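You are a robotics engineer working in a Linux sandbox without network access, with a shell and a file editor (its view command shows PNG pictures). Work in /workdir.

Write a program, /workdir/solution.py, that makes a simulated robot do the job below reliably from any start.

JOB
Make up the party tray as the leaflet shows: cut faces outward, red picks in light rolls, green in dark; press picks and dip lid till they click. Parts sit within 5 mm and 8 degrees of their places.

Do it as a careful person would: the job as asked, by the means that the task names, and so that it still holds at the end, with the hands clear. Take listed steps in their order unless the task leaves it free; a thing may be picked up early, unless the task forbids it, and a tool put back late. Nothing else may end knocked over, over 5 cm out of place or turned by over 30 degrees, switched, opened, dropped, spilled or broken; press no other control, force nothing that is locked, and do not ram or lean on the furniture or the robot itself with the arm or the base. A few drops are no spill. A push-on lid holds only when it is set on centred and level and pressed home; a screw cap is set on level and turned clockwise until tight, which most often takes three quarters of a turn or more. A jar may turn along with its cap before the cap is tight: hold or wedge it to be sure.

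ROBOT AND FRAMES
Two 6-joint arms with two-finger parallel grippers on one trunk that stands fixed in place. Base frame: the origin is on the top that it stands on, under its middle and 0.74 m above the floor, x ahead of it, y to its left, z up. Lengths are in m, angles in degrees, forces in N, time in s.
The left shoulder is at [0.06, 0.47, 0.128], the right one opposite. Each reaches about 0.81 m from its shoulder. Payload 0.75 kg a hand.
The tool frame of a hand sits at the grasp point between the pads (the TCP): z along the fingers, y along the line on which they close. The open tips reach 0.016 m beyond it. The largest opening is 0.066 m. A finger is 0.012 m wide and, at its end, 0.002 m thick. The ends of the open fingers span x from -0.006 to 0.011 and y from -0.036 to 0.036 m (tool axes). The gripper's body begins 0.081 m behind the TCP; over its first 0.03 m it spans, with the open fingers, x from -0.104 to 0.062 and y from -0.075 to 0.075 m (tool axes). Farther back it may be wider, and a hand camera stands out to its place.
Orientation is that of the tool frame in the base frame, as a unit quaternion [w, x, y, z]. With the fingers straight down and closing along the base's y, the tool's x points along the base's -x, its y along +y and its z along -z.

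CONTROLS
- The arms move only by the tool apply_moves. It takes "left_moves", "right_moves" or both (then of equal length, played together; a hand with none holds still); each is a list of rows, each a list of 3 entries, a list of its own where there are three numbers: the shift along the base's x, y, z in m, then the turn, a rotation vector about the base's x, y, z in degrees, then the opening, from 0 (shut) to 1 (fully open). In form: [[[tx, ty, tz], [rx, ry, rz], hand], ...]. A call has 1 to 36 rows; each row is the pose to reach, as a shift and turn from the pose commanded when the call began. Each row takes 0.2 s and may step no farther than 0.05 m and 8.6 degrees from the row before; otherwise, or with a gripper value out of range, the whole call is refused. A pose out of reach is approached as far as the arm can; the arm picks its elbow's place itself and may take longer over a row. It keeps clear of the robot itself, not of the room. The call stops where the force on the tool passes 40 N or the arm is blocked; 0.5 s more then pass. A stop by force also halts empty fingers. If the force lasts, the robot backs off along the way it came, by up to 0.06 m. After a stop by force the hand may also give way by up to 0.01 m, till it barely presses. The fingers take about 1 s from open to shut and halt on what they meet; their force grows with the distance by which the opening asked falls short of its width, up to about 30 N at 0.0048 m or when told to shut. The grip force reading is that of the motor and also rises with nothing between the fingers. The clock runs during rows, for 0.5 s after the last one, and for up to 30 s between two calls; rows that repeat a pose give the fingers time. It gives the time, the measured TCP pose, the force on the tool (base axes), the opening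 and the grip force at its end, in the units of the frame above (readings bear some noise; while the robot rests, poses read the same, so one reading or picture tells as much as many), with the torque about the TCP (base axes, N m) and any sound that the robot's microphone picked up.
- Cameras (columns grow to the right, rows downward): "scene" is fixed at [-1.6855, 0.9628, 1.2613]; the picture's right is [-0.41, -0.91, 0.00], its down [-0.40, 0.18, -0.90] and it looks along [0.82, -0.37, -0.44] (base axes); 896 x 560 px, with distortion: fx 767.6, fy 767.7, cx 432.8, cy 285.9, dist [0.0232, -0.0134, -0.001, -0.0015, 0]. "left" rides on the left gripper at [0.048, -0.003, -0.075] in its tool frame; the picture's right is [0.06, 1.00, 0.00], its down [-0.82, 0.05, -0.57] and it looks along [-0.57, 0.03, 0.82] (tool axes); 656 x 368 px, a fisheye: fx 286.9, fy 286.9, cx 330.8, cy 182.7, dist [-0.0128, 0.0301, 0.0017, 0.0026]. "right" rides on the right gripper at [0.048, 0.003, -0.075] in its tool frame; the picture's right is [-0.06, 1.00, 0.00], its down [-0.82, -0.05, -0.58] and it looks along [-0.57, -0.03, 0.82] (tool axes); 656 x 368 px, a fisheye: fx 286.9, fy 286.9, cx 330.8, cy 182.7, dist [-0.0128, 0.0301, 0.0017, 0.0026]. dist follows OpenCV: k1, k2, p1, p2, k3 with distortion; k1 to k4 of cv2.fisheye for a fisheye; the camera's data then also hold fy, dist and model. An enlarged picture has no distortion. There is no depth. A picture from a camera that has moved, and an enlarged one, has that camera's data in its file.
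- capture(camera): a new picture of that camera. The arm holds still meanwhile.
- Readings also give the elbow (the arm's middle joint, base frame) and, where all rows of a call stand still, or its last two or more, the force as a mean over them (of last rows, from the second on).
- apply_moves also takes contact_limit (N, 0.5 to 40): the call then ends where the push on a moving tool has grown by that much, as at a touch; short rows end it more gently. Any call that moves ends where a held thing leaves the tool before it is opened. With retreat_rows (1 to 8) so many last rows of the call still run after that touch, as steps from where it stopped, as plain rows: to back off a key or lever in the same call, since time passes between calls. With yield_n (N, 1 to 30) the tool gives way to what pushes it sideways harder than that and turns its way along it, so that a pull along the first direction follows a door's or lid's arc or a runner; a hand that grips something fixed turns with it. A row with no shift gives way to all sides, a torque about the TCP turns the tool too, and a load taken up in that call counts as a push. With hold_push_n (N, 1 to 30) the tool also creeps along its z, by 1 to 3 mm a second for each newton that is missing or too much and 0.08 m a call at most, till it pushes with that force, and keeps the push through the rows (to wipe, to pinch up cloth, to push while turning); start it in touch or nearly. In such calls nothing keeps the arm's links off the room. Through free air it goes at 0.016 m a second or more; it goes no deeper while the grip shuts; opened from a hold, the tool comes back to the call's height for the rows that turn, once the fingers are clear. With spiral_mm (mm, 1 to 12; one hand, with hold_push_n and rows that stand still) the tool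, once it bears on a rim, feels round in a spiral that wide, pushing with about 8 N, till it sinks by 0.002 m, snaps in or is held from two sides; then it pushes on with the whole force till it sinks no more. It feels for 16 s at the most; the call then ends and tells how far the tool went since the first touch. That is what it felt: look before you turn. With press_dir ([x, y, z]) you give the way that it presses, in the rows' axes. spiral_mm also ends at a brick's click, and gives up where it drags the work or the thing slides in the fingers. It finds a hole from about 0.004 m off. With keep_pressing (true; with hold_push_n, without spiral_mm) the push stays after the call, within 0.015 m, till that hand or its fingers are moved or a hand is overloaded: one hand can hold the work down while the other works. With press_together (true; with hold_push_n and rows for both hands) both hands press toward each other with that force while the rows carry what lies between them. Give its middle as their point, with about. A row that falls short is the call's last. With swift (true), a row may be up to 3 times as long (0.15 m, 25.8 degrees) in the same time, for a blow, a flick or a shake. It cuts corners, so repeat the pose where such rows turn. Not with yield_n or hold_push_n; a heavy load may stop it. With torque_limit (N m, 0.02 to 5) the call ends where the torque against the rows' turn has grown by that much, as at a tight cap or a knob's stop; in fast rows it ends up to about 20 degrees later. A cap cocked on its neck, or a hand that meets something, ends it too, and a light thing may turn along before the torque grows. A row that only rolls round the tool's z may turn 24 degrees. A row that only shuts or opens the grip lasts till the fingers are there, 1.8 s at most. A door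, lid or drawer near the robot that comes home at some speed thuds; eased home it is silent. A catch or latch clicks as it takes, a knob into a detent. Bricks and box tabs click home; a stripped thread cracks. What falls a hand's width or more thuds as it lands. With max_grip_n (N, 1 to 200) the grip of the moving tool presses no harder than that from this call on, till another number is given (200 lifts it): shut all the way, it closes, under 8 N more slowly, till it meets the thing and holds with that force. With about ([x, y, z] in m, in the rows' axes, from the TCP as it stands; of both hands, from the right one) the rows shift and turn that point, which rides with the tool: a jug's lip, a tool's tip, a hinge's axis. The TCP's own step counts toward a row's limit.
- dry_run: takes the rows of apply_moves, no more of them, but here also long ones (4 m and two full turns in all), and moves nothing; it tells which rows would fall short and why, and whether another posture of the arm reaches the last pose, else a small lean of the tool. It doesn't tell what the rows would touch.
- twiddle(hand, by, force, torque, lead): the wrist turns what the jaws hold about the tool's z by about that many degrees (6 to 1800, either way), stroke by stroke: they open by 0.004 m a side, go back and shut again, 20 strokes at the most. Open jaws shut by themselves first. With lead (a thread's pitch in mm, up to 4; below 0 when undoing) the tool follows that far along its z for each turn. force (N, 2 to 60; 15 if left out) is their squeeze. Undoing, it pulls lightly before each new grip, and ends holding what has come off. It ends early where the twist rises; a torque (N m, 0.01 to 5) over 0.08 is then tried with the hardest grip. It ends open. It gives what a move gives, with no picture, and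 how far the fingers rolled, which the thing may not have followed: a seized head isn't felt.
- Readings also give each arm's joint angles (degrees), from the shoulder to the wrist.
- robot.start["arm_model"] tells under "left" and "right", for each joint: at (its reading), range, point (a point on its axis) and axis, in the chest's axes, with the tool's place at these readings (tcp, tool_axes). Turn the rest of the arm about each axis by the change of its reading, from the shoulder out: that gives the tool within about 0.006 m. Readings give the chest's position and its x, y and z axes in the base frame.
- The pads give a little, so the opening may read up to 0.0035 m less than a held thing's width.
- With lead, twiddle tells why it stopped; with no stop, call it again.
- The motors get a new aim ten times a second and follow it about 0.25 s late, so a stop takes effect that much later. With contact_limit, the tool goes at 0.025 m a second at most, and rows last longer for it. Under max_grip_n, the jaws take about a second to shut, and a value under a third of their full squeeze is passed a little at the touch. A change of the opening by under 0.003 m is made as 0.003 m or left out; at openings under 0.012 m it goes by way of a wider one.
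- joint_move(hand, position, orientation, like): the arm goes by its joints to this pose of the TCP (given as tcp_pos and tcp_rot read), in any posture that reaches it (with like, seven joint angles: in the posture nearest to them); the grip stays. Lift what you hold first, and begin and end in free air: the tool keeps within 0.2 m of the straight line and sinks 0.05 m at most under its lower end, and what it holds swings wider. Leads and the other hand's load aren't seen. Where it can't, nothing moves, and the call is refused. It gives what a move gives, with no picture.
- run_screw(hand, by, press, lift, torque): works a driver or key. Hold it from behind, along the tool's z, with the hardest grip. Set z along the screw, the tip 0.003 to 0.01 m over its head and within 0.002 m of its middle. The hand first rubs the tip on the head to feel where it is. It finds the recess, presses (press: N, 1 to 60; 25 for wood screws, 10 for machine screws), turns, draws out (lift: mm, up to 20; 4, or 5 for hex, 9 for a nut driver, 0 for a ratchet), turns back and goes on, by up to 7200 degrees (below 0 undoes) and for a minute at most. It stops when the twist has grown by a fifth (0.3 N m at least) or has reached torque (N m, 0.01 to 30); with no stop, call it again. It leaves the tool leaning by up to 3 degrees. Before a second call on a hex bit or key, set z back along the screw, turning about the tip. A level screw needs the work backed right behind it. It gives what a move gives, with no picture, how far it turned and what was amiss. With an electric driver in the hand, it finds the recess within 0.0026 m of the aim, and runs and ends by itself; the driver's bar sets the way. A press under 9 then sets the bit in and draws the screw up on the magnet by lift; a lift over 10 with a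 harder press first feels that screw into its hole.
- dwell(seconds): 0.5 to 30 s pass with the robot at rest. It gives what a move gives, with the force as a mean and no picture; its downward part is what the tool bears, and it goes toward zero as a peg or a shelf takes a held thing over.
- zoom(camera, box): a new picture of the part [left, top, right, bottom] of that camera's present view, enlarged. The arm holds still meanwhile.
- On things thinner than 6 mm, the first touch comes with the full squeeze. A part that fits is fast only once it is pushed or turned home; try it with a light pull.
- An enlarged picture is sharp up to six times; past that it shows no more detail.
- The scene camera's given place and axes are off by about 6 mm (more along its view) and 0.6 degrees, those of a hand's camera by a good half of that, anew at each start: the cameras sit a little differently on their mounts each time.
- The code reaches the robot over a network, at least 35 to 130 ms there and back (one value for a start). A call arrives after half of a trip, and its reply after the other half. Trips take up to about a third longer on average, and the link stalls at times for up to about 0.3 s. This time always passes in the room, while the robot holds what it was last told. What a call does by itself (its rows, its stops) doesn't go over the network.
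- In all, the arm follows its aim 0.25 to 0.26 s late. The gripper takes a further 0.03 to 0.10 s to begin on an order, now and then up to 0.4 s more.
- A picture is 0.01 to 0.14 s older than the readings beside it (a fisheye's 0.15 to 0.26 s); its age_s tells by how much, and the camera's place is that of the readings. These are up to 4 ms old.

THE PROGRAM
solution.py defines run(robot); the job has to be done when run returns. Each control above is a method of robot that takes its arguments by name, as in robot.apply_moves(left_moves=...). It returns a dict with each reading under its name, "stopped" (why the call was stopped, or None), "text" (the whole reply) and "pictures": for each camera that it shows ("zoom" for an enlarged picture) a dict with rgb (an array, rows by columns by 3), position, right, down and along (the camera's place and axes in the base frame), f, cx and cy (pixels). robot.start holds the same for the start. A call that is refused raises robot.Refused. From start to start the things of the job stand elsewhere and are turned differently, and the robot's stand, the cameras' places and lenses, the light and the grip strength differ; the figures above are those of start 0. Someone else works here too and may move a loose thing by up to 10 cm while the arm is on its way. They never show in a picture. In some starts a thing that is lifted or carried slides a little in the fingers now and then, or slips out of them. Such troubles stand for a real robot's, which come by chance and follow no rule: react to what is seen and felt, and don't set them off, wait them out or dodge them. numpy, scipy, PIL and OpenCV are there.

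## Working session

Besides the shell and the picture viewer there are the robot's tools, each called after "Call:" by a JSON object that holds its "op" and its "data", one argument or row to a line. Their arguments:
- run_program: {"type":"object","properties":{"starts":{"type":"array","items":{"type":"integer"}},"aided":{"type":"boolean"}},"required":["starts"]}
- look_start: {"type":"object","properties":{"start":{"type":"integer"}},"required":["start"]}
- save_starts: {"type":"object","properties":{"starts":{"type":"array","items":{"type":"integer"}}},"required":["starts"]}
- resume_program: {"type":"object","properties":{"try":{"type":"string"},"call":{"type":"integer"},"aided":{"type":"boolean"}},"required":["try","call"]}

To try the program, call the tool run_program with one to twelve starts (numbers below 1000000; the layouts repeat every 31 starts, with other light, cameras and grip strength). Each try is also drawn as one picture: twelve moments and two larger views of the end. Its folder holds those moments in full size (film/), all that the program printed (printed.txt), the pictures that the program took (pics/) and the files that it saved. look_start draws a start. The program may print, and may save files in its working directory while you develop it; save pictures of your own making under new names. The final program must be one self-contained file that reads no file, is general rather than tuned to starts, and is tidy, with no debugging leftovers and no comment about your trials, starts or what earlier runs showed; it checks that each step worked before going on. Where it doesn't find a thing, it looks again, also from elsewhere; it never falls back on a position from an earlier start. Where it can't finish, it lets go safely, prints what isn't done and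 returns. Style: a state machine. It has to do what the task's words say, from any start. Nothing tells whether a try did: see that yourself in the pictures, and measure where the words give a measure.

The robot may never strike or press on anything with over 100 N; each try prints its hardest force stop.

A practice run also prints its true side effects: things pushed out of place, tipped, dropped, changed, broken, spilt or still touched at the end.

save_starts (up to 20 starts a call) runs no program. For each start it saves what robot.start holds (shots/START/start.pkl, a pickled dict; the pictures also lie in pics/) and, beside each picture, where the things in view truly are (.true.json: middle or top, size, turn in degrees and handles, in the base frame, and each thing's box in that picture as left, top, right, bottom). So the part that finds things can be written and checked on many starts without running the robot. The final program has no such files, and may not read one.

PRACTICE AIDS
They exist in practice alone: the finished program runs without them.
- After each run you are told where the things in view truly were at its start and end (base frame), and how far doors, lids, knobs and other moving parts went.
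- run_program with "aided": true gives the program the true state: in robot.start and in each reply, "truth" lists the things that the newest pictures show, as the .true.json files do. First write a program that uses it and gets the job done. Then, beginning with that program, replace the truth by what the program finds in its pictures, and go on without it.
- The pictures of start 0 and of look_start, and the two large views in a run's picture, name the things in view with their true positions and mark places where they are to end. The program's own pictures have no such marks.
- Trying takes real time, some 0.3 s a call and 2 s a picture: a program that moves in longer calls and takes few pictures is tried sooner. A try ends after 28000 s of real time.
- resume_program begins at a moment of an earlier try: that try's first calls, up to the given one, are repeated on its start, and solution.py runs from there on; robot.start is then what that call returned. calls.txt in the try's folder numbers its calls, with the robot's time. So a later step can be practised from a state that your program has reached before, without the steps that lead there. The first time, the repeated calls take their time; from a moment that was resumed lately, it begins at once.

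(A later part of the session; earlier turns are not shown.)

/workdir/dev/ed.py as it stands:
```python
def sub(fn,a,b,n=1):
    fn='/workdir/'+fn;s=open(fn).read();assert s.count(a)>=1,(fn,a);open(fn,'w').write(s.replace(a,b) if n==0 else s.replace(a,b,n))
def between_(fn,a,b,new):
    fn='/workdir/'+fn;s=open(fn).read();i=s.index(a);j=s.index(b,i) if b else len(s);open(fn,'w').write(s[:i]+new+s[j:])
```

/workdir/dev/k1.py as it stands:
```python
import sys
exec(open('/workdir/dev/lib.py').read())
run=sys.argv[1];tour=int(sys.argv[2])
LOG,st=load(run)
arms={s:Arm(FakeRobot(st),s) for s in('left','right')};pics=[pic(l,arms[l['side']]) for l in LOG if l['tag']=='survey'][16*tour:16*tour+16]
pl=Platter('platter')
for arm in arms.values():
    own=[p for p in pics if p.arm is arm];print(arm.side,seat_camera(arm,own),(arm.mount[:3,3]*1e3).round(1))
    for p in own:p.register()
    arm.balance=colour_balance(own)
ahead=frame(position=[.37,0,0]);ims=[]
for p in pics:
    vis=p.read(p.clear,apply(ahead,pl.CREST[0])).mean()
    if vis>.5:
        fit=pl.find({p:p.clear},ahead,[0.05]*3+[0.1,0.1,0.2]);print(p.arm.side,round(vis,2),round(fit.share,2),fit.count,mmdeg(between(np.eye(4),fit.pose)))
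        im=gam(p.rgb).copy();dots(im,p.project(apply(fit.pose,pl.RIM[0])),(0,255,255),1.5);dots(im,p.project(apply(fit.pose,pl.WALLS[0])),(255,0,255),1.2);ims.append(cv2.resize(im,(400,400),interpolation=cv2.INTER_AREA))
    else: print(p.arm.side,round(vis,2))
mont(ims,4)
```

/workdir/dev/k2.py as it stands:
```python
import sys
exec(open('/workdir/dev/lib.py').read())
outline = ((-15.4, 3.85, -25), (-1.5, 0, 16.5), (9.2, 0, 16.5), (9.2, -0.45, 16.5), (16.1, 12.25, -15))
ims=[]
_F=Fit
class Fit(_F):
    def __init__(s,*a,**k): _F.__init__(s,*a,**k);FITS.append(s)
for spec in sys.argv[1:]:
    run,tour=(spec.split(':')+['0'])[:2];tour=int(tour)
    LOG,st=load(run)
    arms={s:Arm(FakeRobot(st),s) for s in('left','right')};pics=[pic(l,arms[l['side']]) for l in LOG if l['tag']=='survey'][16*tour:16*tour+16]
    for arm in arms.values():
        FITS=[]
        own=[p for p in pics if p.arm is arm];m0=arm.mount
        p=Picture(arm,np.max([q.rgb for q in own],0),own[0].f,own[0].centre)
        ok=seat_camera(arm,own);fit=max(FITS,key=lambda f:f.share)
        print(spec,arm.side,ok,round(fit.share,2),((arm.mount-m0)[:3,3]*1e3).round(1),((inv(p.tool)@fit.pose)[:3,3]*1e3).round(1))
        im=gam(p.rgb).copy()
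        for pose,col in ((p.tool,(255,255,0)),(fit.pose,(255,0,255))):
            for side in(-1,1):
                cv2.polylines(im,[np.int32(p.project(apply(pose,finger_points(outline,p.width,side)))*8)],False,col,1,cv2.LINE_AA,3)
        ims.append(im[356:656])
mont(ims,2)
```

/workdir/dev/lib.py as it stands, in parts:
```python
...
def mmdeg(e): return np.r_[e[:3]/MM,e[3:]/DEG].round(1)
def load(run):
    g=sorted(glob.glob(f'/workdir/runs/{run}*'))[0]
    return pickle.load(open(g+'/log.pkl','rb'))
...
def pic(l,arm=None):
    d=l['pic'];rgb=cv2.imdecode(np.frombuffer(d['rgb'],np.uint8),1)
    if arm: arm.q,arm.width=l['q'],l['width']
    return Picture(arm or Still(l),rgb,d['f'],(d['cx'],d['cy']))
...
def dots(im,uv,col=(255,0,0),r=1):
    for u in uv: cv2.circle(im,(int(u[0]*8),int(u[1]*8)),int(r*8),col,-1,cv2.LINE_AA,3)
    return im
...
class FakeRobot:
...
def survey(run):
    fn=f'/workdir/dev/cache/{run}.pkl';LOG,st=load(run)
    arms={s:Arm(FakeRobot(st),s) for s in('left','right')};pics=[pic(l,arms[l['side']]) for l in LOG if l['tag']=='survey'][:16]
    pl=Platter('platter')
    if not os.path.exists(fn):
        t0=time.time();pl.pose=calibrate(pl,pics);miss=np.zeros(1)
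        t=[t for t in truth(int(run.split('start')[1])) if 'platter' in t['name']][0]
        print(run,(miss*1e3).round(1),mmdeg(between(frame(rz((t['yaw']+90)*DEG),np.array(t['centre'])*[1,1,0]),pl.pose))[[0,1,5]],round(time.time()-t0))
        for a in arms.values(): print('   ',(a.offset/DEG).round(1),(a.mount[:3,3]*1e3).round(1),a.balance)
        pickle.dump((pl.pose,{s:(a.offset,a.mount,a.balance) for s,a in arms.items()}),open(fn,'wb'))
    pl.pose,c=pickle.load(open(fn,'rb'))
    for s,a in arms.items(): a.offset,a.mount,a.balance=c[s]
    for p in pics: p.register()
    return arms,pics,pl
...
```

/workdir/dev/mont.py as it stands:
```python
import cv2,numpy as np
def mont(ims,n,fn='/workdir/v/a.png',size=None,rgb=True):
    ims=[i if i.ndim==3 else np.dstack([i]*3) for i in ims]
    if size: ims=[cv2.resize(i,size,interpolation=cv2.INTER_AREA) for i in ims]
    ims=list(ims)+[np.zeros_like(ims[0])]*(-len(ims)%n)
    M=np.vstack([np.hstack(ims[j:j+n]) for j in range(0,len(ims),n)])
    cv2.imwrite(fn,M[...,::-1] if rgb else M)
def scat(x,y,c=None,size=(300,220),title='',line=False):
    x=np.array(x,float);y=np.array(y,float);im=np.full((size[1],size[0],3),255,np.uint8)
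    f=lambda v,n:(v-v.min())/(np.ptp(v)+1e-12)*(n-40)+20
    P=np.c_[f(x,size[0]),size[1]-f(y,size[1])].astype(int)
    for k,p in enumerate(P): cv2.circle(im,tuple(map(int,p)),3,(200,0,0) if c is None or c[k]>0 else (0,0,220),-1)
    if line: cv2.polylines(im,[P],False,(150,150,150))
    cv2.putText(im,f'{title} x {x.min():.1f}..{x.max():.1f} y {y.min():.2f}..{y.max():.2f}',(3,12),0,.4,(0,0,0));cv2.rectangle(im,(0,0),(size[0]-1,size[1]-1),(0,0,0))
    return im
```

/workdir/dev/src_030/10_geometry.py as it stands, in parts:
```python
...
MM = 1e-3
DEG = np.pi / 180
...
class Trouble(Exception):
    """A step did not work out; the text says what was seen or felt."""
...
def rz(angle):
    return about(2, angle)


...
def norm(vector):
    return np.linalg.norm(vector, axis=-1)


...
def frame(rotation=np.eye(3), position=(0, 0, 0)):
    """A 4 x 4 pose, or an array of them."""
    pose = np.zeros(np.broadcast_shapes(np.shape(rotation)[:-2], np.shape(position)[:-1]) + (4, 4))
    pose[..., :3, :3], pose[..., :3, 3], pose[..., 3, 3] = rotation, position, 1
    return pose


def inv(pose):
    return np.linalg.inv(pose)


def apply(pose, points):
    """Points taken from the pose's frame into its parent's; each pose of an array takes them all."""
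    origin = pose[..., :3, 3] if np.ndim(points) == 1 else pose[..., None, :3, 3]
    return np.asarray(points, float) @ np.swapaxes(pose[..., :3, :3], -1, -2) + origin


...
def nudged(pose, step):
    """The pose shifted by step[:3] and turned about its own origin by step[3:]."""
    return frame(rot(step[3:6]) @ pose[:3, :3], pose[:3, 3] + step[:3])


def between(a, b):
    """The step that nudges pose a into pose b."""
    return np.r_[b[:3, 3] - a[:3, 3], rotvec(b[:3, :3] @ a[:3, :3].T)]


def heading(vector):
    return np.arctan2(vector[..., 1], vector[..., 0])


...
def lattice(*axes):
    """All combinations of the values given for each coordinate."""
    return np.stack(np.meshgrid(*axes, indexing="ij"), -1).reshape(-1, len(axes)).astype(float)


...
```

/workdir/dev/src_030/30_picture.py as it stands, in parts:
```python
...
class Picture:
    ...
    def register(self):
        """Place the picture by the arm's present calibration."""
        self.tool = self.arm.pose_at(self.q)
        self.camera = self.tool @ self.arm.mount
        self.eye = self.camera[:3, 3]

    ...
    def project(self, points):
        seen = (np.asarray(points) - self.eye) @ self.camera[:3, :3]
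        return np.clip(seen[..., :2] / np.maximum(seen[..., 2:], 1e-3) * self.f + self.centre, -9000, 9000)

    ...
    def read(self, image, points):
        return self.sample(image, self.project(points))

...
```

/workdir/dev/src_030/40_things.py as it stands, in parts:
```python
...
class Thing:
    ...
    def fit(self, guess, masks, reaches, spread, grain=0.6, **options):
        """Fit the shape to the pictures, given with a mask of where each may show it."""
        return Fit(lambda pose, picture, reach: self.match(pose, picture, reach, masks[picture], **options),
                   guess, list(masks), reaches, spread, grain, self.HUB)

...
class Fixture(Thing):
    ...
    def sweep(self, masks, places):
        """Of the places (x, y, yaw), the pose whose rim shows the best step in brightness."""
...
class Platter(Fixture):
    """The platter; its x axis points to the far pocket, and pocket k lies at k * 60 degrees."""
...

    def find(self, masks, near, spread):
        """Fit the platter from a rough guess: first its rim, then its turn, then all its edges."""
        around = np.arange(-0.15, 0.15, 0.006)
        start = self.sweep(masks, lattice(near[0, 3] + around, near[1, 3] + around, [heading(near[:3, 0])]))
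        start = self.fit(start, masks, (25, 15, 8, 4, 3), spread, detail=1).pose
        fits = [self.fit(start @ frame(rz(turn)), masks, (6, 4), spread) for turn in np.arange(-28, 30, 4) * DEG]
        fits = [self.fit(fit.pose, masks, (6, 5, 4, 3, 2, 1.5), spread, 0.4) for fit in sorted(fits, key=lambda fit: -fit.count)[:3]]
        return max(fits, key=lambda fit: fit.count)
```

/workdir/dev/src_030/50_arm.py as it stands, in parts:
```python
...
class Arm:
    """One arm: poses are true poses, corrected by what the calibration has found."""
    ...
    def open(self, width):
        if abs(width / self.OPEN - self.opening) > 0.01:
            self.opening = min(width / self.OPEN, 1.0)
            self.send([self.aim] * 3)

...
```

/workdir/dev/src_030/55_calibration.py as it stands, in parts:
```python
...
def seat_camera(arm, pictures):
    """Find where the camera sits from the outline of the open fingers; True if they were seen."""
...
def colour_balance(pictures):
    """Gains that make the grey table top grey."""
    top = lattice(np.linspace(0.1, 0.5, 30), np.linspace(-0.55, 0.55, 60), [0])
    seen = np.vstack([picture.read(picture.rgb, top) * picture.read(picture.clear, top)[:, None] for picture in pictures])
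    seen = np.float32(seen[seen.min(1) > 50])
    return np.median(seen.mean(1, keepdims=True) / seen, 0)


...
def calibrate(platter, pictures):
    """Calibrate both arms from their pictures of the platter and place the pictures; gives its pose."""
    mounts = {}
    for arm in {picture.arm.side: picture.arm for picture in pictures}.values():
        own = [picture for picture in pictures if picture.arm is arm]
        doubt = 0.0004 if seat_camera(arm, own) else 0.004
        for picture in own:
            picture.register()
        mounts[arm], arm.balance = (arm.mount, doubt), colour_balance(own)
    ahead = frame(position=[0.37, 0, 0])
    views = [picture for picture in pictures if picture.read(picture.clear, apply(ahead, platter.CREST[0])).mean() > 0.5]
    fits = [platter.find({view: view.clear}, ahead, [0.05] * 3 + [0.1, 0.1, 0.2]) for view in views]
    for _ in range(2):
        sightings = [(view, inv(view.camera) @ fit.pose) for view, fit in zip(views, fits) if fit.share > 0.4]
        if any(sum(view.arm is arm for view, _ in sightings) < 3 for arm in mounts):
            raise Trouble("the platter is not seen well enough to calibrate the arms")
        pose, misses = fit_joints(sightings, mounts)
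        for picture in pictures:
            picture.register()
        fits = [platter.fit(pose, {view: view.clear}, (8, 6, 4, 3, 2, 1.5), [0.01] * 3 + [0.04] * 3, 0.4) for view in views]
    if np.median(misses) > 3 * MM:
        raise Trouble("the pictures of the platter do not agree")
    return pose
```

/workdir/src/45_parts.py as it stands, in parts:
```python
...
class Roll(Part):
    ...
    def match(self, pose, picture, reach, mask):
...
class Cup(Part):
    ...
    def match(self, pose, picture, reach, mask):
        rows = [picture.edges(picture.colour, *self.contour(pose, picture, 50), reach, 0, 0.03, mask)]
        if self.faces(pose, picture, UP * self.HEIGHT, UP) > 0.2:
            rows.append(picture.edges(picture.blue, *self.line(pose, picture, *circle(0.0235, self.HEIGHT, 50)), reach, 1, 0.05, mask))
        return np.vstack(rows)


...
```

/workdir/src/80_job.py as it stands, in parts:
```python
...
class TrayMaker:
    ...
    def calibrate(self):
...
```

View /workdir/v/a.png

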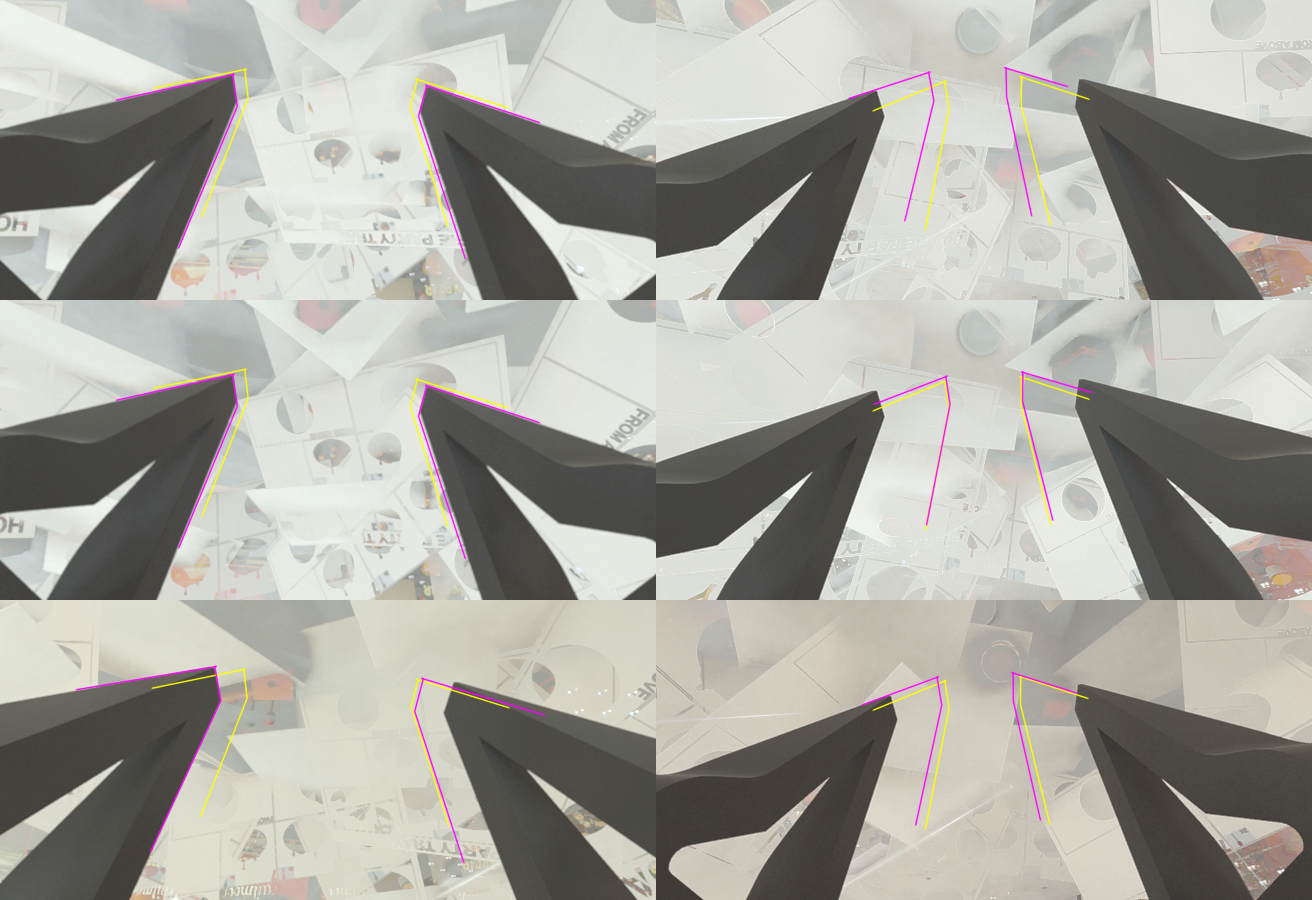

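```bash
cd /workdir && sed -i "s/pics=\[pic(l,arms\[l\['side'\]\]) for l in LOG if l\['tag'\]=='survey'\]\[16\*tour:16\*tour+16\]/pics=[pic(l,arms[l['side']]) for l in [l for l in LOG if l['tag']=='survey'][16*tour:16*tour+16]]/" dev/k1.py dev/k2.py && sed -i "s/pics=\[pic(l,arms\[l\['side'\]\]) for l in LOG if l\['tag'\]=='survey'\]\[:16\]/pics=[pic(l,arms[l['side']]) for l in [l for l in LOG if l['tag']=='survey'][:16]]/" dev/lib.py && python3 dev/k2.py 031_start51:0 031_start51:3 031_start46; python3 dev/k1.py 031_start51 0
```

```text
031_start51:0 left True 0.97 [ 2.   0.2 -0. ] [-2.  -0.2  0. ]
031_start51:0 right True 1.0 [-0.   2.1  3.8] [ 0.  -2.1 -3.8]
031_start51:3 left True 0.99 [2.  0.2 0. ] [-2.  -0.2 -0. ]
031_start51:3 right True 1.0 [-0.   2.2  3.8] [ 0.  -2.2 -3.8]
031_start46 left True 0.9 [-6.9 -0.6 16.5] [  6.9   0.6 -16.5]
031_start46 right True 1.0 [ 4.6  0.1 -2. ] [-4.6 -0.1  2. ]
left True [ 48.3  -2.5 -75.1]
right True [ 47.5   5.6 -70.3]
left 0.0
left 0.0
left 0.76 0.31 107 [385.1 -51.   31.6   1.6   5.1   9.5]
left 0.9 0.64 260 [371.  -86.6  11.8  -2.6   0.9   8.6]
left 0.82 0.39 123 [374.8 -78.1  25.7  -4.5   6.5  -1. ]
left 0.78 0.33 86 [365.1 -80.6  23.4  -5.4   5.  -16.6]
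left 0.84 0.84 321 [360.3 -96.7   6.9  -3.2   1.    7. ]
left 1.0 0.24 115 [353.8 -65.4  19.    1.4   5.3   3.1]
right 0.0
right 0.0
right 0.85 0.78 300 [372.6 -64.7   7.2   1.7   0.7   7. ]
right 0.9 0.93 265 [369.5 -76.3   0.5   0.1   1.6   6.9]
right 0.82 0.91 342 [367.3 -74.8   1.2  -0.    1.3   6.8]
right 0.78 0.82 326 [366.8 -76.9  -1.5  -0.    1.5   6.9]
right 0.84 0.86 338 [367.7 -80.4  -2.8  -0.3   1.3   7.1]
right 1.0 0.82 297 [373.9 -82.9  -4.5  -0.3   1.1   5.8]
```

View /workdir/v/a.png

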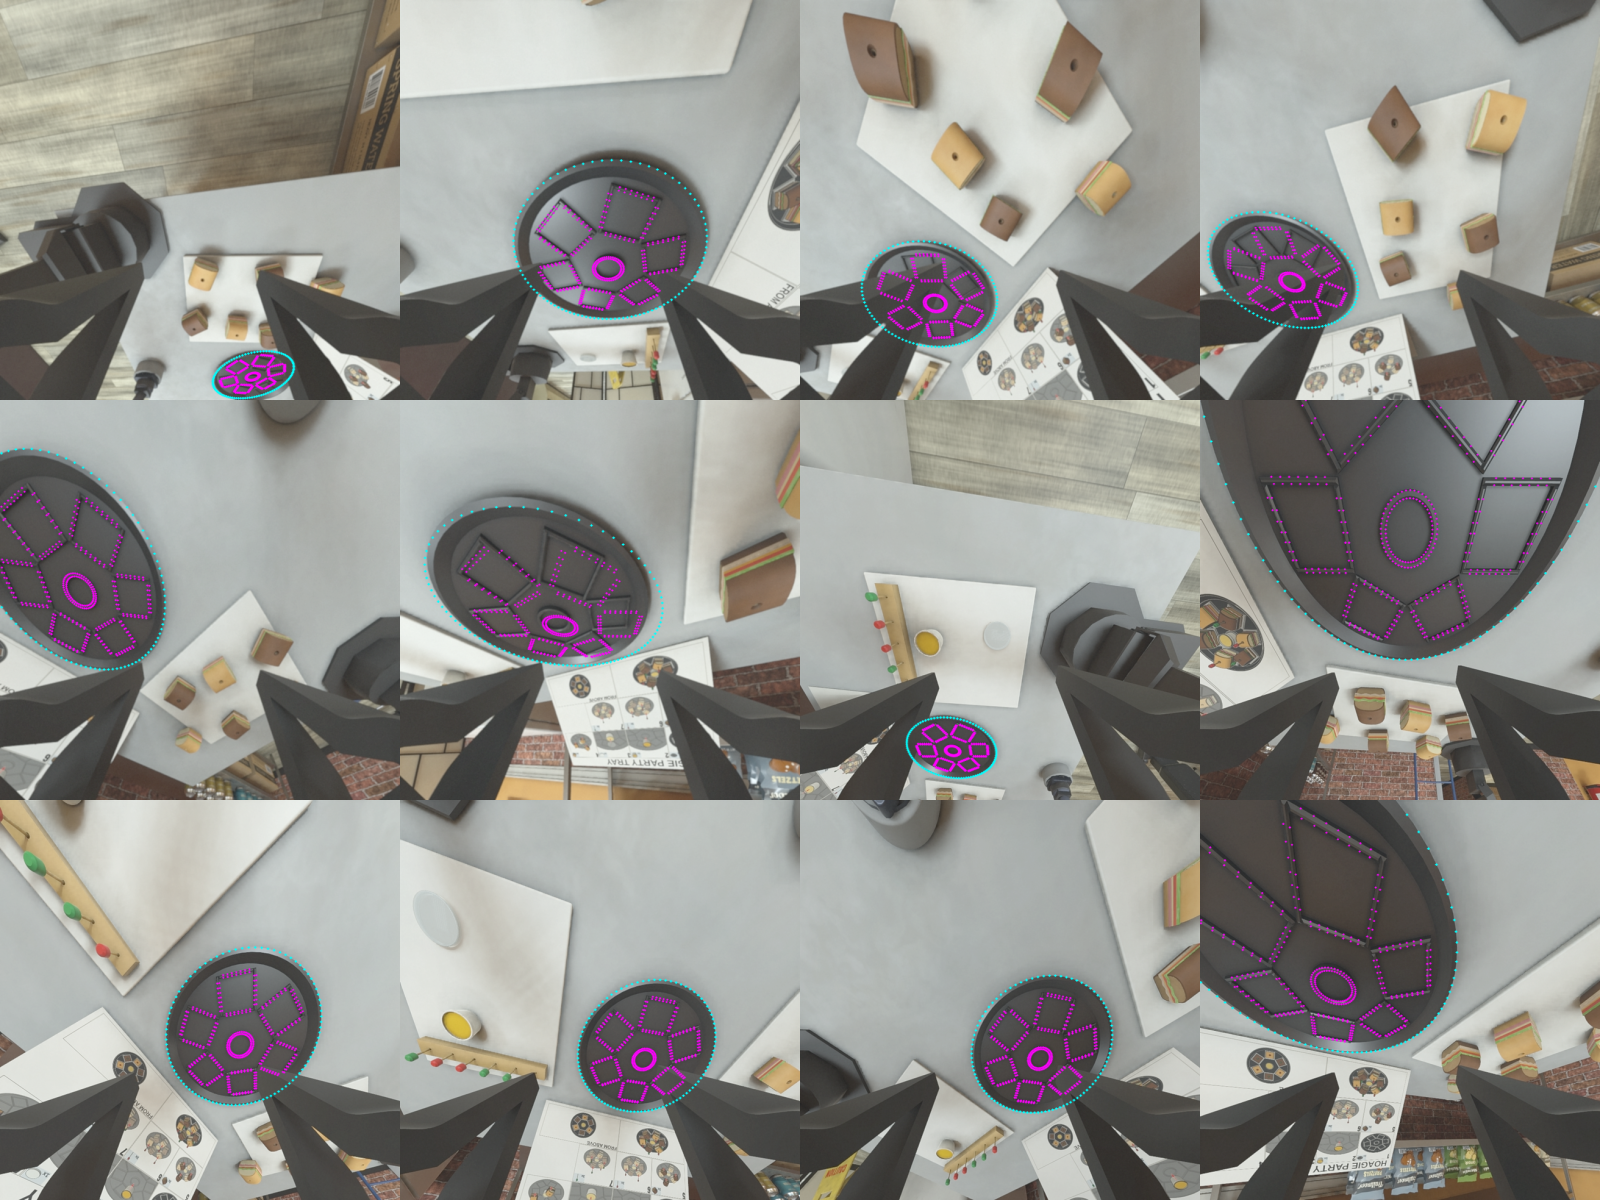

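```bash
cd /workdir && cat > dev/k3.py <<'EOF'
"""store first tours of all runs compactly: dev/cache/tour_RUN.pkl"""
exec(open('/workdir/dev/lib.py').read())
seen=set()
for g in sorted(glob.glob('/workdir/runs/0[123]*_start*'),reverse=True):
    run=os.path.basename(g);n=int(run.split('start')[1])
    if n in seen or not os.path.exists(g+'/log.pkl') or int(run[:3])<13: continue
    LOG,st=pickle.load(open(g+'/log.pkl','rb'))
    L=[l for l in LOG if l['tag']=='survey']
    if len(L)<16 or st is None or st.get('clock',0)>1: continue
    seen.add(n)
    for t in range(4 if n==51 else 1):
        pickle.dump((L[16*t:16*t+16],st),open(f'/workdir/dev/cache/tour_{n}_{t}.pkl','wb'))
print(sorted(seen))
EOF
python3 dev/k3.py; du -sh dev/cache; df -h /workdir | tail -1
cat > dev/k4.py <<'EOF'
exec(open('/workdir/dev/lib.py').read())
def tour(name):
    L,st=pickle.load(open(f'/workdir/dev/cache/tour_{name}.pkl','rb'))
    arms={s:Arm(FakeRobot(st),s) for s in('left','right')};return arms,[pic(l,arms[l['side']]) for l in L]
if __name__=='__main__':
    _find=Platter.find
    def find(s,*a,**k):
        f=_find(s,*a,**k);SH.append(f.share);return f
    Platter.find=find
    _fj=fit_joints
    def fit_joints(si,m):
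        r=_fj(si,m);FJ.append((len(si),round(np.median(r[1])*1e3,1),round(r[1].max()*1e3,1)));return r
    for name in sys.argv[1:]:
        arms,pics=tour(name);SH=[];FJ=[];t0=time.process_time()
        try: pose=calibrate(Platter('p'),pics);r=mmdeg(between(np.eye(4),pose))[[0,1,5]]
        except Trouble as e: r=str(e)[:20]
        print(name,' '.join(f'{100*s:3.0f}' for s in SH),FJ,r,round(time.process_time()-t0),flush=True)
EOF
cat > dev/k4.sh <<'EOF'
cd /workdir; export OMP_NUM_THREADS=1 OPENBLAS_NUM_THREADS=1
ls dev/cache/tour_* | sed 's/.*tour_//;s/.pkl//' | sort -n | xargs -n 5 -P 2 python3 dev/k4.py | sort -n
EOF
time bash dev/k4.sh
```

```text
[0, 1, 3, 4, 5, 6, 8, 12, 16, 23, 26, 31, 33, 37, 38, 40, 41, 42, 43, 44, 45, 46, 47, 48, 49, 50, 51, 52, 53, 54, 58]
391M	dev/cache
/dev/vda        252G  6.3G   75G   8% /
0_0  83  74  72  76  87  80  80  89  86  81  86  78 [(12, np.float64(0.5), np.float64(3.3)), (12, np.float64(0.5), np.float64(3.2))] [381.2  -3.2   3.1] 3
1_0  35  61  61  45  75  69  78  88  89  79  86  78 [(11, np.float64(0.8), np.float64(9.7)), (12, np.float64(0.8), np.float64(4.6))] [387.7 -13.8   0.1] 3
3_0  82  75  75  79  89  83  62  82  80  74  80  79 [(12, np.float64(1.0), np.float64(8.0)), (12, np.float64(1.0), np.float64(5.9))] [364.8  27.7   3.6] 3
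4_0  78  75  70  77  85  82  72  88  85  81  88  82 [(12, np.float64(0.5), np.float64(4.0)), (12, np.float64(0.5), np.float64(3.9))] [372.6  11.5   3.5] 3
5_0  36  52  71  81  89  81  79  90  91  86  89  81 [(11, np.float64(1.0), np.float64(3.6)), (12, np.float64(1.0), np.float64(4.9))] [391.6 -10.1  -0.3] 3
6_0  44  86  78  86  88  85  78  86  84  81  87  81 [(12, np.float64(0.7), np.float64(31.6)), (12, np.float64(0.7), np.float64(3.4))] [368.7  32.9  -4.9] 3
8_0  54  73  65  76  85  77  79  89  89  83  93  81 [(12, np.float64(0.7), np.float64(4.7)), (12, np.float64(0.8), np.float64(3.2))] [386.8   0.5  -3.7] 3
12_0  78  76  71  76  87  78  81  90  92  82  93  79 [(12, np.float64(1.1), np.float64(5.3)), (12, np.float64(1.1), np.float64(4.9))] [386.  -12.   -0.4] 3
16_0  83  34  39  39  85  74  76  92  89  82  84  17 [(8, np.float64(0.8), np.float64(4.9)), (12, np.float64(1.0), np.float64(7.9))] [394.8 -55.3   0.5] 3
23_0  43  70  48  34  90  43  37  86  79  74  76  71 [(10, np.float64(0.6), np.float64(42.9)), (11, np.float64(0.5), np.float64(1.8))] [390.4 -55.5  -2.2] 3
26_0  77  79  72  78  88  80  81  89  88  81  86  80 [(12, np.float64(0.4), np.float64(4.6)), (12, np.float64(0.4), np.float64(4.3))] [392.9 -13.2  -0.7] 3
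31_0  83  83  72  53  87  83  83  89  89  84  89  79 [(12, np.float64(0.5), np.float64(8.1)), (12, np.float64(0.5), np.float64(3.5))] [381.5  -2.5   3.1] 3
33_0  78  69  43  28  90  38  81  93  91  85  83  79 [(10, np.float64(0.6), np.float64(13.2)), (12, np.float64(0.4), np.float64(2.0))] [391.  -53.9   0.8] 3
37_0  33  74  69  78  86  83  81  86  86  81  86  83 [(11, np.float64(0.9), np.float64(4.8)), (12, np.float64(0.9), np.float64(4.1))] [369.4  32.8  -5. ] 3
38_0  82  70  68  77  85  79  72  87  84  77  85  79 [(12, np.float64(0.5), np.float64(3.4)), (12, np.float64(0.5), np.float64(3.4))] [376.9 -10.4   2.9] 3
40_0  80  65  41  35  80  76  65  86  83  77  81  74 [(11, np.float64(0.6), np.float64(12.1)), (12, np.float64(0.5), np.float64(3.9))] [381.  -32.4  -2.3] 3
41_0  30  71  69  75  87  82  70  86  84  80  83  76 [(11, np.float64(0.9), np.float64(2.7)), (12, np.float64(1.0), np.float64(3.7))] [366.   -6.    1.5] 3
42_0  80  64  70  72  86  79  67  85  84  76  83  78 [(12, np.float64(0.7), np.float64(4.1)), (12, np.float64(0.7), np.float64(3.5))] [366.7 -15.   -0.6] 3
43_0  46  68  65  45  83  75  80  88  89  81  92  79 [(12, np.float64(0.8), np.float64(9.4)), (12, np.float64(1.0), np.float64(4.1))] [386.2 -12.5  -0.5] 3
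44_0  82  82  72  79  88  80  78  89  89  80  87  78 [(12, np.float64(0.3), np.float64(4.3)), (12, np.float64(0.3), np.float64(3.9))] [390.9 -12.8   1.6] 3
45_0  75  34  39  34  87  72  63  90  86  83  78  77 [(9, np.float64(0.6), np.float64(20.6)), (12, np.float64(1.0), np.float64(5.6))] [386.1 -60.6  -0.4] 3
46_0  36  63  65  33  83  81  78  89  87  83  84  80 [(10, np.float64(0.4), np.float64(2.2)), (12, np.float64(0.5), np.float64(2.3))] [365.2 -14.4   1.7] 3
47_0  80  67  41  37  84  74  79  91  89  80  83  15 [(10, np.float64(0.7), np.float64(10.2)), (12, np.float64(0.8), np.float64(3.4))] [394.6 -54.7   0.6] 3
48_0  37  71  66  48  85  79  36  47  86  83  84  82 [(10, np.float64(1.7), np.float64(8.1)), (12, np.float64(1.3), np.float64(5.4))] [392.   -7.    0.3] 3
49_0  35  65  48  50  27  75  77  93  89  84  84  82 [(10, np.float64(0.4), np.float64(12.2)), (12, np.float64(0.6), np.float64(5.9))] [385.2 -61.2  -2.3] 3
50_0  82  68  45  54  90  80  80  89  86  82  86  80 [(12, np.float64(0.6), np.float64(9.6)), (12, np.float64(0.5), np.float64(3.9))] [363.9 -22.    0.7] 3
51_0  31  64  39  33  84  24  78  93  91  82  86  82 [] the platter is not s 2
51_1  70  40  37   7  75  34  73  90  89  80  91  73 [(9, np.float64(0.4), np.float64(17.1))] the platter is not s 3
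51_2  59  41  31  77  36  90  88  85  84  80 [(8, np.float64(0.5), np.float64(42.3)), (10, np.float64(0.6), np.float64(12.3))] [371.2 -70.2   8.1] 2
51_3  31  59  39  33  84  40  79  94  91  82  84  82 [(9, np.float64(0.5), np.float64(6.3)), (12, np.float64(1.0), np.float64(10.4))] [372.5 -69.6   8. ] 3
52_0  82  78  72  76  85  82  70  88  85  80  89  80 [(12, np.float64(1.1), np.float64(3.8)), (12, np.float64(1.0), np.float64(4.1))] [374.8   5.4   1.2] 3
53_0  33  65  63  70  80  72  79  89  90  80  89  79 [(11, np.float64(0.5), np.float64(2.0)), (12, np.float64(0.5), np.float64(3.6))] [392.7 -10.4   0.3] 3
54_0  82  75  46  47  91  67  39  90  87  80  81  71 [(11, np.float64(0.4), np.float64(11.1)), (12, np.float64(0.4), np.float64(3.1))] [389.5 -54.8  -2.2] 3
58_0  43  68  64  74  85  81  78  90  89  83  91  81 [(12, np.float64(0.7), np.float64(33.7)), (12, np.float64(0.7), np.float64(2.1))] [377.8   4.9   4.9] 3
real	0m57.278s
user	1m37.000s
sys	0m1.552s
```

```bash
cd /workdir && cat > dev/k5.py <<'EOF'
import sys
sys.argv,args=sys.argv[:1],sys.argv[1:]
src=open('/workdir/dev/k4.py').read().split("if __name__")[0];exec(src)
ims=[]
for spec in args:
    name,k=spec.split(':');arms,pics=tour(name);pl=Platter('p')
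    for arm in arms.values():
        own=[p for p in pics if p.arm is arm];seat_camera(arm,own)
        for p in own:p.register()
        arm.balance=colour_balance(own)
    p=pics[int(k)];masks={p:p.clear};near=frame(position=[.37,0,0]);spread=[0.05]*3+[0.1,0.1,0.2]
    around=np.arange(-0.15,0.15,0.006)
    s0=pl.sweep(masks,lattice(near[0,3]+around,near[1,3]+around,[0]))
    s1=pl.fit(s0,masks,(25,15,8,4,3),spread,detail=1)
    f=pl.find(masks,near,spread)
    im=gam(p.rgb).copy();dots(im,p.project(apply(s0,pl.RIM[0])),(255,255,0),1);dots(im,p.project(apply(s1.pose,pl.RIM[0])),(0,255,255),1);dots(im,p.project(apply(f.pose,np.vstack([pl.RIM[0],pl.WALLS[0]]))),(255,0,255),.8)
    px=p.project(apply(s0,pl.RIM[0]));c=(px.min(0)+px.max(0))/2;r=np.ptp(px,axis=0).max()*.62;kk=500/(2*r)
    ims.append(cv2.warpAffine(im,np.array([[kk,0,250-kk*c[0]],[0,kk,250-kk*c[1]]]),(500,500),flags=cv2.INTER_CUBIC))
    print(spec,mmdeg(between(np.eye(4),s0)),mmdeg(between(np.eye(4),s1.pose)),round(s1.share,2),mmdeg(between(np.eye(4),f.pose)),round(f.share,2))
mont(ims,3)
EOF
python3 dev/k5.py 51_0:2 51_0:4 51_0:5 51_0:7 16_0:3 49_0:6
```

```text
51_0:2 [376. -96.   0.   0.   0.   0.] [388.7 -87.3   9.1  -1.5   4.4   0. ] 0.82 [385.1 -51.   31.6   1.6   5.1   9.5] 0.31
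51_0:4 [364. -78.   0.   0.   0.   0.] [374.8 -89.3  11.   -5.8   3.8   0.6] 0.73 [374.8 -78.1  25.7  -4.5   6.5  -1. ] 0.39
51_0:5 [358. -84.   0.   0.   0.   0.] [369.9 -91.9  14.2  -6.    4.2   0.2] 0.67 [365.1 -80.6  23.4  -5.4   5.  -16.6] 0.33
51_0:7 [358. -84.   0.   0.   0.   0.] [357.6 -72.9  12.6   0.4   3.7  -0.1] 0.46 [353.8 -65.4  19.    1.4   5.3   3.1] 0.24
16_0:3 [400. -54.   0.   0.   0.   0.] [404.  -54.1   7.1   1.1   4.3   0.1] 0.52 [397.8 -54.8   9.8   2.1   2.3   1.1] 0.34
49_0:6 [376. -78.   0.   0.   0.   0.] [389.3 -82.1   6.5  -2.9   8.6  -0.4] 0.62 [387.6 -81.8   7.6  -2.1   6.7  -1.3] 0.27
```

View /workdir/v/a.png

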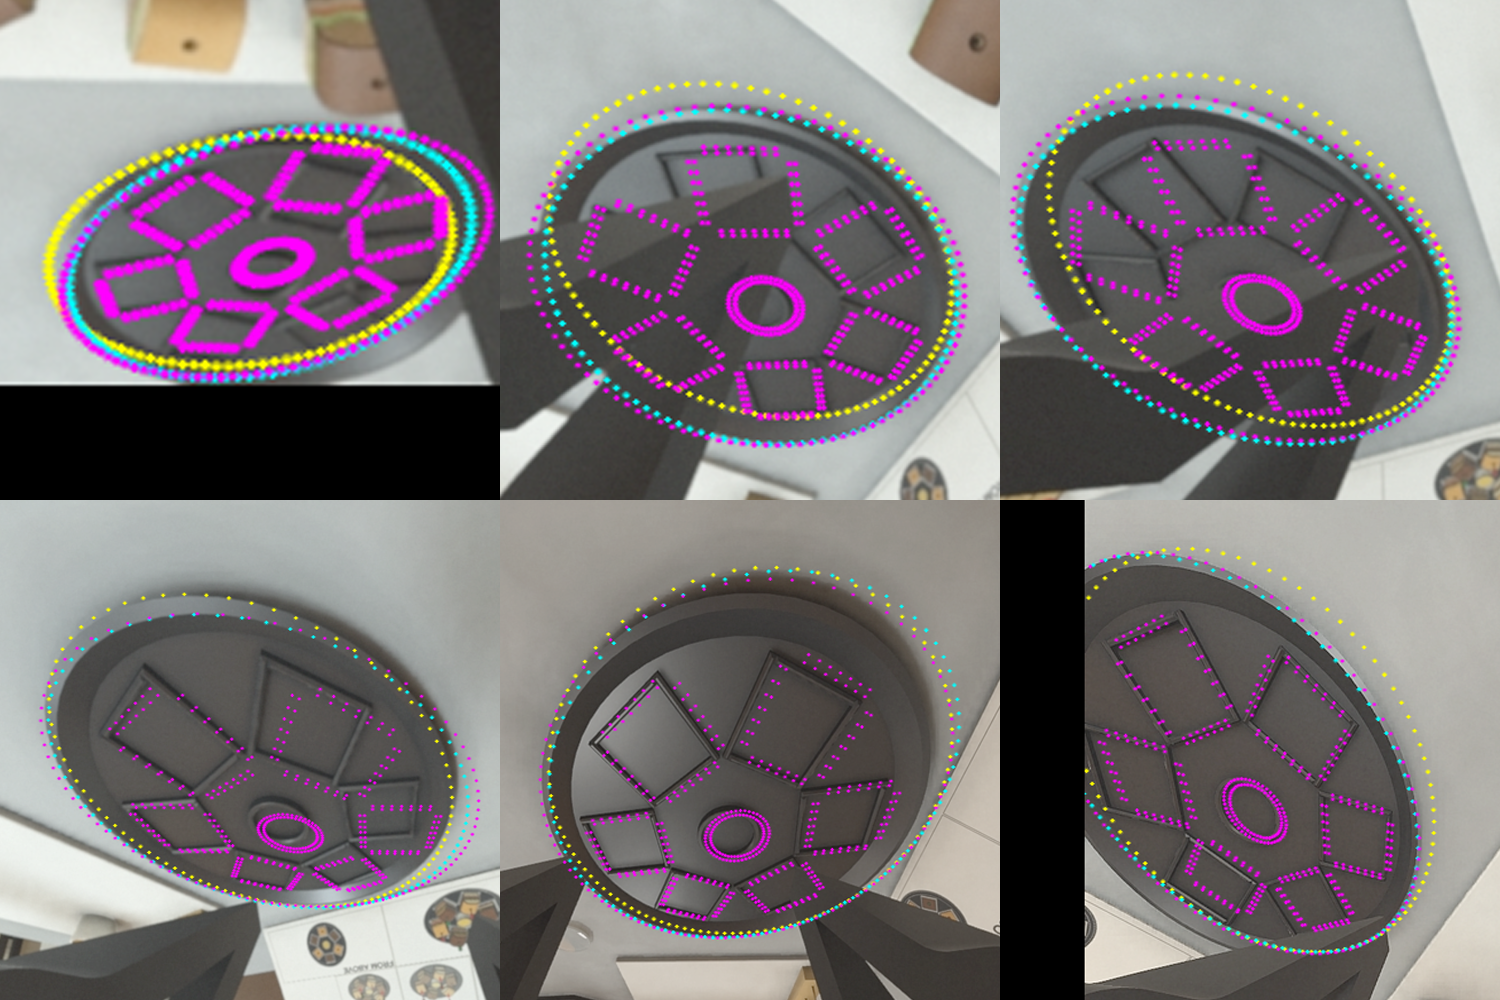

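```bash
cd /workdir && cat > /tmp/e.py <<'EOF'
exec(open('/workdir/dev/ed.py').read())
between_('src/40_things.py','''    def find(self, masks, near, spread):''',None,'''    def find(self, masks, near, spread):
        """Fit the platter from a rough guess: its rim, its turn, then all edges, shaken for as long as that helps."""
        around = np.arange(-0.15, 0.15, 0.006)
        swept = self.sweep(masks, lattice(near[0, 3] + around, near[1, 3] + around, [heading(near[:3, 0])]))
        starts = [self.fit(swept, masks, reaches, spread, detail=detail).pose
                  for reaches, detail in (((25, 15, 8, 4, 3), 1), ((15, 8, 4, 3), 3))]
        fits = [self.fit(start @ frame(rz(turn)), masks, (6, 4), spread) for start in starts for turn in np.arange(-28, 30, 4) * DEG]
        guesses, best = [fit.pose for fit in sorted(fits, key=lambda fit: -fit.count)[:3]], None
        while True:
            fit = max((self.fit(guess, masks, (6, 5, 4, 3, 2, 1.5), spread, 0.4) for guess in guesses), key=lambda fit: fit.count)
            if best and fit.count <= best.count + 2:
                return best
            best = fit
            if best.share > 0.75:
                return best
            guesses = [nudged(best.pose, side * step) for side in (-1, 1) for step in np.diag([0.007] * 3 + [0.04] * 3)]


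''')
between_('src/55_calibration.py','''    for _ in range(2):
        sightings''',None,'''    for least in (1, 2, 3):
        sightings = [(view, inv(view.camera) @ fit.pose) for view, fit in zip(views, fits) if fit.share > 0.55]
        if any(sum(view.arm is arm for view, _ in sightings) < least for arm in mounts):
            raise Trouble("the platter is not seen well enough to calibrate the arms")
        pose, misses = fit_joints(sightings, mounts)
        for picture in pictures:
            picture.register()
        fits = [max((platter.fit(pose, {view: view.clear}, (reach, 6, 4, 3, 2, 1.5), [0.01] * 3 + [0.04] * 3, 0.4)
                     for reach in (4, 10)), key=lambda fit: fit.count) for view in views]
    if np.median(misses) > 3 * MM:
        raise Trouble("the pictures of the platter do not agree")
    return pose


''')
sub('dev/k4.py',"(len(si),round(np.median(r[1])*1e3,1),round(r[1].max()*1e3,1))","f'{len(si)}/{np.median(r[1])*1e3:.1f}/{r[1].max()*1e3:.1f}'")
sub('dev/k4.py',"FJ,r,","*FJ,r,")
EOF
python3 /tmp/e.py; time bash dev/k4.sh
```

```text
0_0  83  74  72  76  86  80  80  89  86  81  86  78 12/0.5/3.3 12/0.5/3.2 12/0.5/3.2 [381.2  -3.2   3.1] 5
1_0  67  62  62  65  75  71  78  88  89  79  86  78 12/0.8/5.3 12/0.8/4.5 12/0.8/4.5 [387.7 -13.8   0.1] 6
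3_0  82  75  74  79  89  83  62  82  80  74  80  79 12/1.0/8.0 12/1.0/5.9 12/1.0/6.0 [364.8  27.7   3.6] 5
4_0  78  75  70  77  85  82  72  88  85  81  88  82 12/0.5/4.0 12/0.5/3.9 12/0.5/3.9 [372.6  11.6   3.6] 5
5_0  41  87  71  81  89  81  79  90  91  86  88  81 11/0.9/3.1 12/1.0/4.9 12/1.0/5.0 [391.6 -10.1  -0.3] 5
6_0  44  86  78  85  88  85  78  86  84  81  87  81 11/0.6/4.4 12/0.7/3.4 12/0.7/3.2 [368.7  32.9  -5. ] 5
8_0  79  74  68  76  85  77  79  89  89  83  93  81 12/0.8/3.9 12/0.8/3.5 12/0.8/3.3 [386.8   0.5  -3.7] 5
12_0  78  76  71  76  87  78  81  90  92  82  93  79 12/1.1/5.3 12/1.1/4.9 12/1.1/4.9 [386.  -12.   -0.4] 5
16_0  83  67  74  70  85  74  76  92  89  82  84  80 12/0.8/4.2 12/0.8/3.5 12/0.8/3.5 [394.2 -54.9   0.6] 6
23_0  82  69  48  76  90  76  65  86  79  74  77  71 11/0.5/7.3 12/0.5/1.5 12/0.5/1.6 [390.1 -55.3  -2.2] 6
26_0  77  79  72  77  88  80  81  89  88  81  86  80 12/0.4/4.6 12/0.4/4.3 12/0.4/4.3 [392.9 -13.1  -0.7] 5
31_0  83  83  72  80  87  83  83  89  89  84  89  79 12/0.5/3.6 12/0.5/3.5 12/0.5/3.5 [381.4  -2.5   3.1] 4
33_0  78  70  71  67  90  75  81  93  91  85  83  79 12/0.3/2.6 12/0.3/2.2 12/0.3/2.1 [390.8 -53.6   0.8] 6
37_0  79  74  69  77  86  82  81  86  86  81  86  83 12/0.9/4.8 12/0.9/4.1 12/0.9/4.1 [369.4  32.8  -5. ] 5
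38_0  82  70  68  77  85  79  72  87  84  77  85  79 12/0.5/3.4 12/0.5/3.4 12/0.5/3.4 [377.  -10.5   2.9] 5
40_0  80  66  65  63  80  76  69  86  83  77  81  74 12/0.5/4.1 12/0.5/3.9 12/0.5/3.9 [381.  -32.4  -2.3] 6
41_0  81  74  69  75  87  82  76  86  84  80  83  76 12/0.9/4.1 12/0.9/3.8 12/0.9/3.8 [366.   -6.    1.5] 6
42_0  80  64  71  73  86  79  73  85  84  76  83  78 12/0.7/4.1 12/0.7/3.5 12/0.7/3.5 [366.8 -14.9  -0.6] 6
43_0  81  68  67  48  82  75  80  88  89  81  93  79 11/1.0/5.3 12/1.0/4.3 12/1.0/4.2 [386.1 -12.6  -0.5] 5
44_0  82  82  73  79  88  80  78  89  89  80  87  78 12/0.3/4.3 12/0.3/3.9 12/0.3/4.0 [390.9 -12.8   1.6] 5
45_0  75  65  65  69  87  73  74  90  85  83  77  77 12/0.9/6.9 12/1.0/5.8 12/1.0/5.7 [386.1 -60.6  -0.4] 7
46_0  36  65  66  72  83  81  78  89  87  83  84  80 11/0.4/2.3 12/0.5/2.2 12/0.5/2.3 [365.2 -14.4   1.7] 5
47_0  80  67  71  35  84  75  79  91  89  80  83  78 11/0.9/3.9 12/0.8/3.4 12/0.9/3.2 [394.5 -54.7   0.6] 6
48_0  75  71  67  44  85  79  78  89  86  83  84  82 11/1.3/6.5 12/1.3/5.4 12/1.3/5.3 [392.   -7.    0.3] 6
49_0  80  69  74  70  90  75  77  93  89  84  84  82 12/0.4/7.0 12/0.4/6.3 12/0.4/6.2 [384.9 -60.9  -2.3] 6
50_0  83  68  71  75  90  80  80  89  86  81  86  80 12/0.5/4.2 12/0.5/3.9 12/0.5/3.9 [363.9 -22.    0.7] 5
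51_0  76  64  39  35  85  71  78  93  91  82  86  82 10/0.5/4.4 12/0.6/6.4 12/0.6/6.5 [372.2 -69.7   8. ] 5
51_1  71  68  38  10  75  72  74  90  89  80  91  73 10/0.5/3.9 12/0.7/3.4 12/0.7/3.4 [372.1 -69.9   8. ] 7
51_2  60  66  44  77  72  90  88  85  84  80 9/0.5/2.9 9/0.5/2.1 9/0.5/1.8 [371.1 -70.2   8.1] 5
51_3  76  60  40  33  84  72  79  94  91  82  84  82 10/0.5/3.5 12/0.7/5.8 12/0.7/5.9 [372.3 -69.8   8. ] 5
52_0  82  79  72  76  85  82  76  88  85  80  89  80 12/1.0/5.0 12/1.0/4.4 12/1.0/4.4 [374.8   5.5   1.2] 5
53_0  80  65  63  41  80  73  79  89  90  80  89  79 11/0.5/3.9 12/0.5/3.7 12/0.5/3.8 [392.6 -10.4   0.3] 5
54_0  82  74  74  79  91  76  74  90  87  80  81  74 12/0.4/3.6 12/0.4/2.9 12/0.4/2.9 [389.5 -54.9  -2.2] 6
58_0  77  68  66  74  85  81  78  90  89  83  91  81 12/0.7/2.2 12/0.7/2.1 12/0.7/2.2 [377.9   4.9   4.9] 5
real	1m45.010s
user	3m6.374s
sys	0m1.514s
```

```bash
cd /workdir && python3 - <<'EOF'
import glob,re,numpy as np
for g in sorted(glob.glob('runs/0[23]*_start*/out.txt')):
    if int(g[5:8])<22: continue
    st=None;held=None
    for l in open(g):
        m=re.match(r'([A-Z_]+) #(\d+)',l)
        if m: st=m.group(1);n=m.group(2)
        if l.startswith('====='): held=re.match(r'===== #\d+ (\w+ \w+)',l).group(1)
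        m=re.match(r'   fit (\w+ \w+) ([\d.]+)/(\d+) (\[.*\])',l)
        if m and st in('CARRY','LINE_UP') and m.group(1)==held:
            v=np.array(eval(m.group(4)))
            if np.linalg.norm(v[:3])>3.2 or np.linalg.norm(v[3:5])>5 or float(m.group(2))<.62: print(g[5:16],st,n,l.strip())
EOF
```

```text
022_start1/ CARRY 410 fit red pick 0.91/31 [-0.8, -0.8, 0.9, 5.4, -4.1, 0.0]
022_start1/ CARRY 464 fit green pick 0.82/36 [-0.5, -1.8, -4.0, -0.0, -0.6, -0.0]
022_start3/ CARRY 397 fit green pick 0.84/49 [-0.9, -1.4, 2.0, 3.0, -4.2, -0.3]
022_start4/ CARRY 319 fit red pick 0.95/56 [-1.6, -2.9, 3.3, -1.7, 1.6, 0.0]
022_start4/ CARRY 405 fit green pick 1.00/58 [-0.1, -0.1, 5.7, -2.0, 0.1, -0.0]
022_start8/ LINE_UP 328 fit red pick 0.89/42 [1.4, 2.0, -5.3, -0.1, -0.0, -0.0]
023_start54 CARRY 356 fit red pick 0.92/36 [1.0, 0.4, 1.8, -2.1, 5.3, -0.0]
024_start33 CARRY 165 fit light roll 0.75/62 [-2.6, 0.2, 2.1, 0.7, -3.1, 0.1]
030_start40 CARRY 116 fit light roll 0.81/68 [0.5, 1.3, -3.5, -0.4, -0.7, -0.0]
030_start40 LINE_UP 252 fit dark roll 0.61/52 [-0.1, -0.3, -0.1, -0.0, -0.0, -0.1]
030_start40 CARRY 272 fit dark roll 0.84/73 [0.2, -0.3, -3.9, -0.7, -0.3, -0.2]
030_start41 CARRY 169 fit light roll 0.84/70 [0.3, 0.1, -5.9, -0.3, -0.2, 0.0]
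030_start41 CARRY 239 fit dark roll 0.81/68 [1.0, 0.3, -8.1, -0.1, 0.2, 0.3]
030_start41 CARRY 330 fit red pick 0.96/48 [-2.9, -1.1, 4.1, -0.8, -1.5, -0.0]
030_start42 CARRY 160 fit light roll 0.87/74 [-1.3, 0.8, -9.9, -0.1, -0.2, -0.2]
030_start45 CARRY 115 fit light roll 0.83/69 [-0.3, -2.0, -4.4, 0.2, 0.1, -0.4]
030_start45 CARRY 316 fit dark roll 0.87/72 [-0.0, 0.3, -5.8, 0.9, -1.6, 0.2]
030_start45 CARRY 341 fit dark roll 0.81/57 [-1.0, -1.0, -5.8, -0.3, 0.9, -0.3]
031_start48 LINE_UP 135 fit light roll 0.95/77 [0.9, -0.7, -3.2, -0.9, -1.0, 0.1]
031_start52 LINE_UP 219 fit dark roll 0.90/74 [1.0, 2.0, -2.4, -0.8, 2.1, 0.1]
031_start52 CARRY 382 fit green pick 0.88/42 [-1.4, 0.4, -3.5, -0.9, -1.3, -0.0]
```

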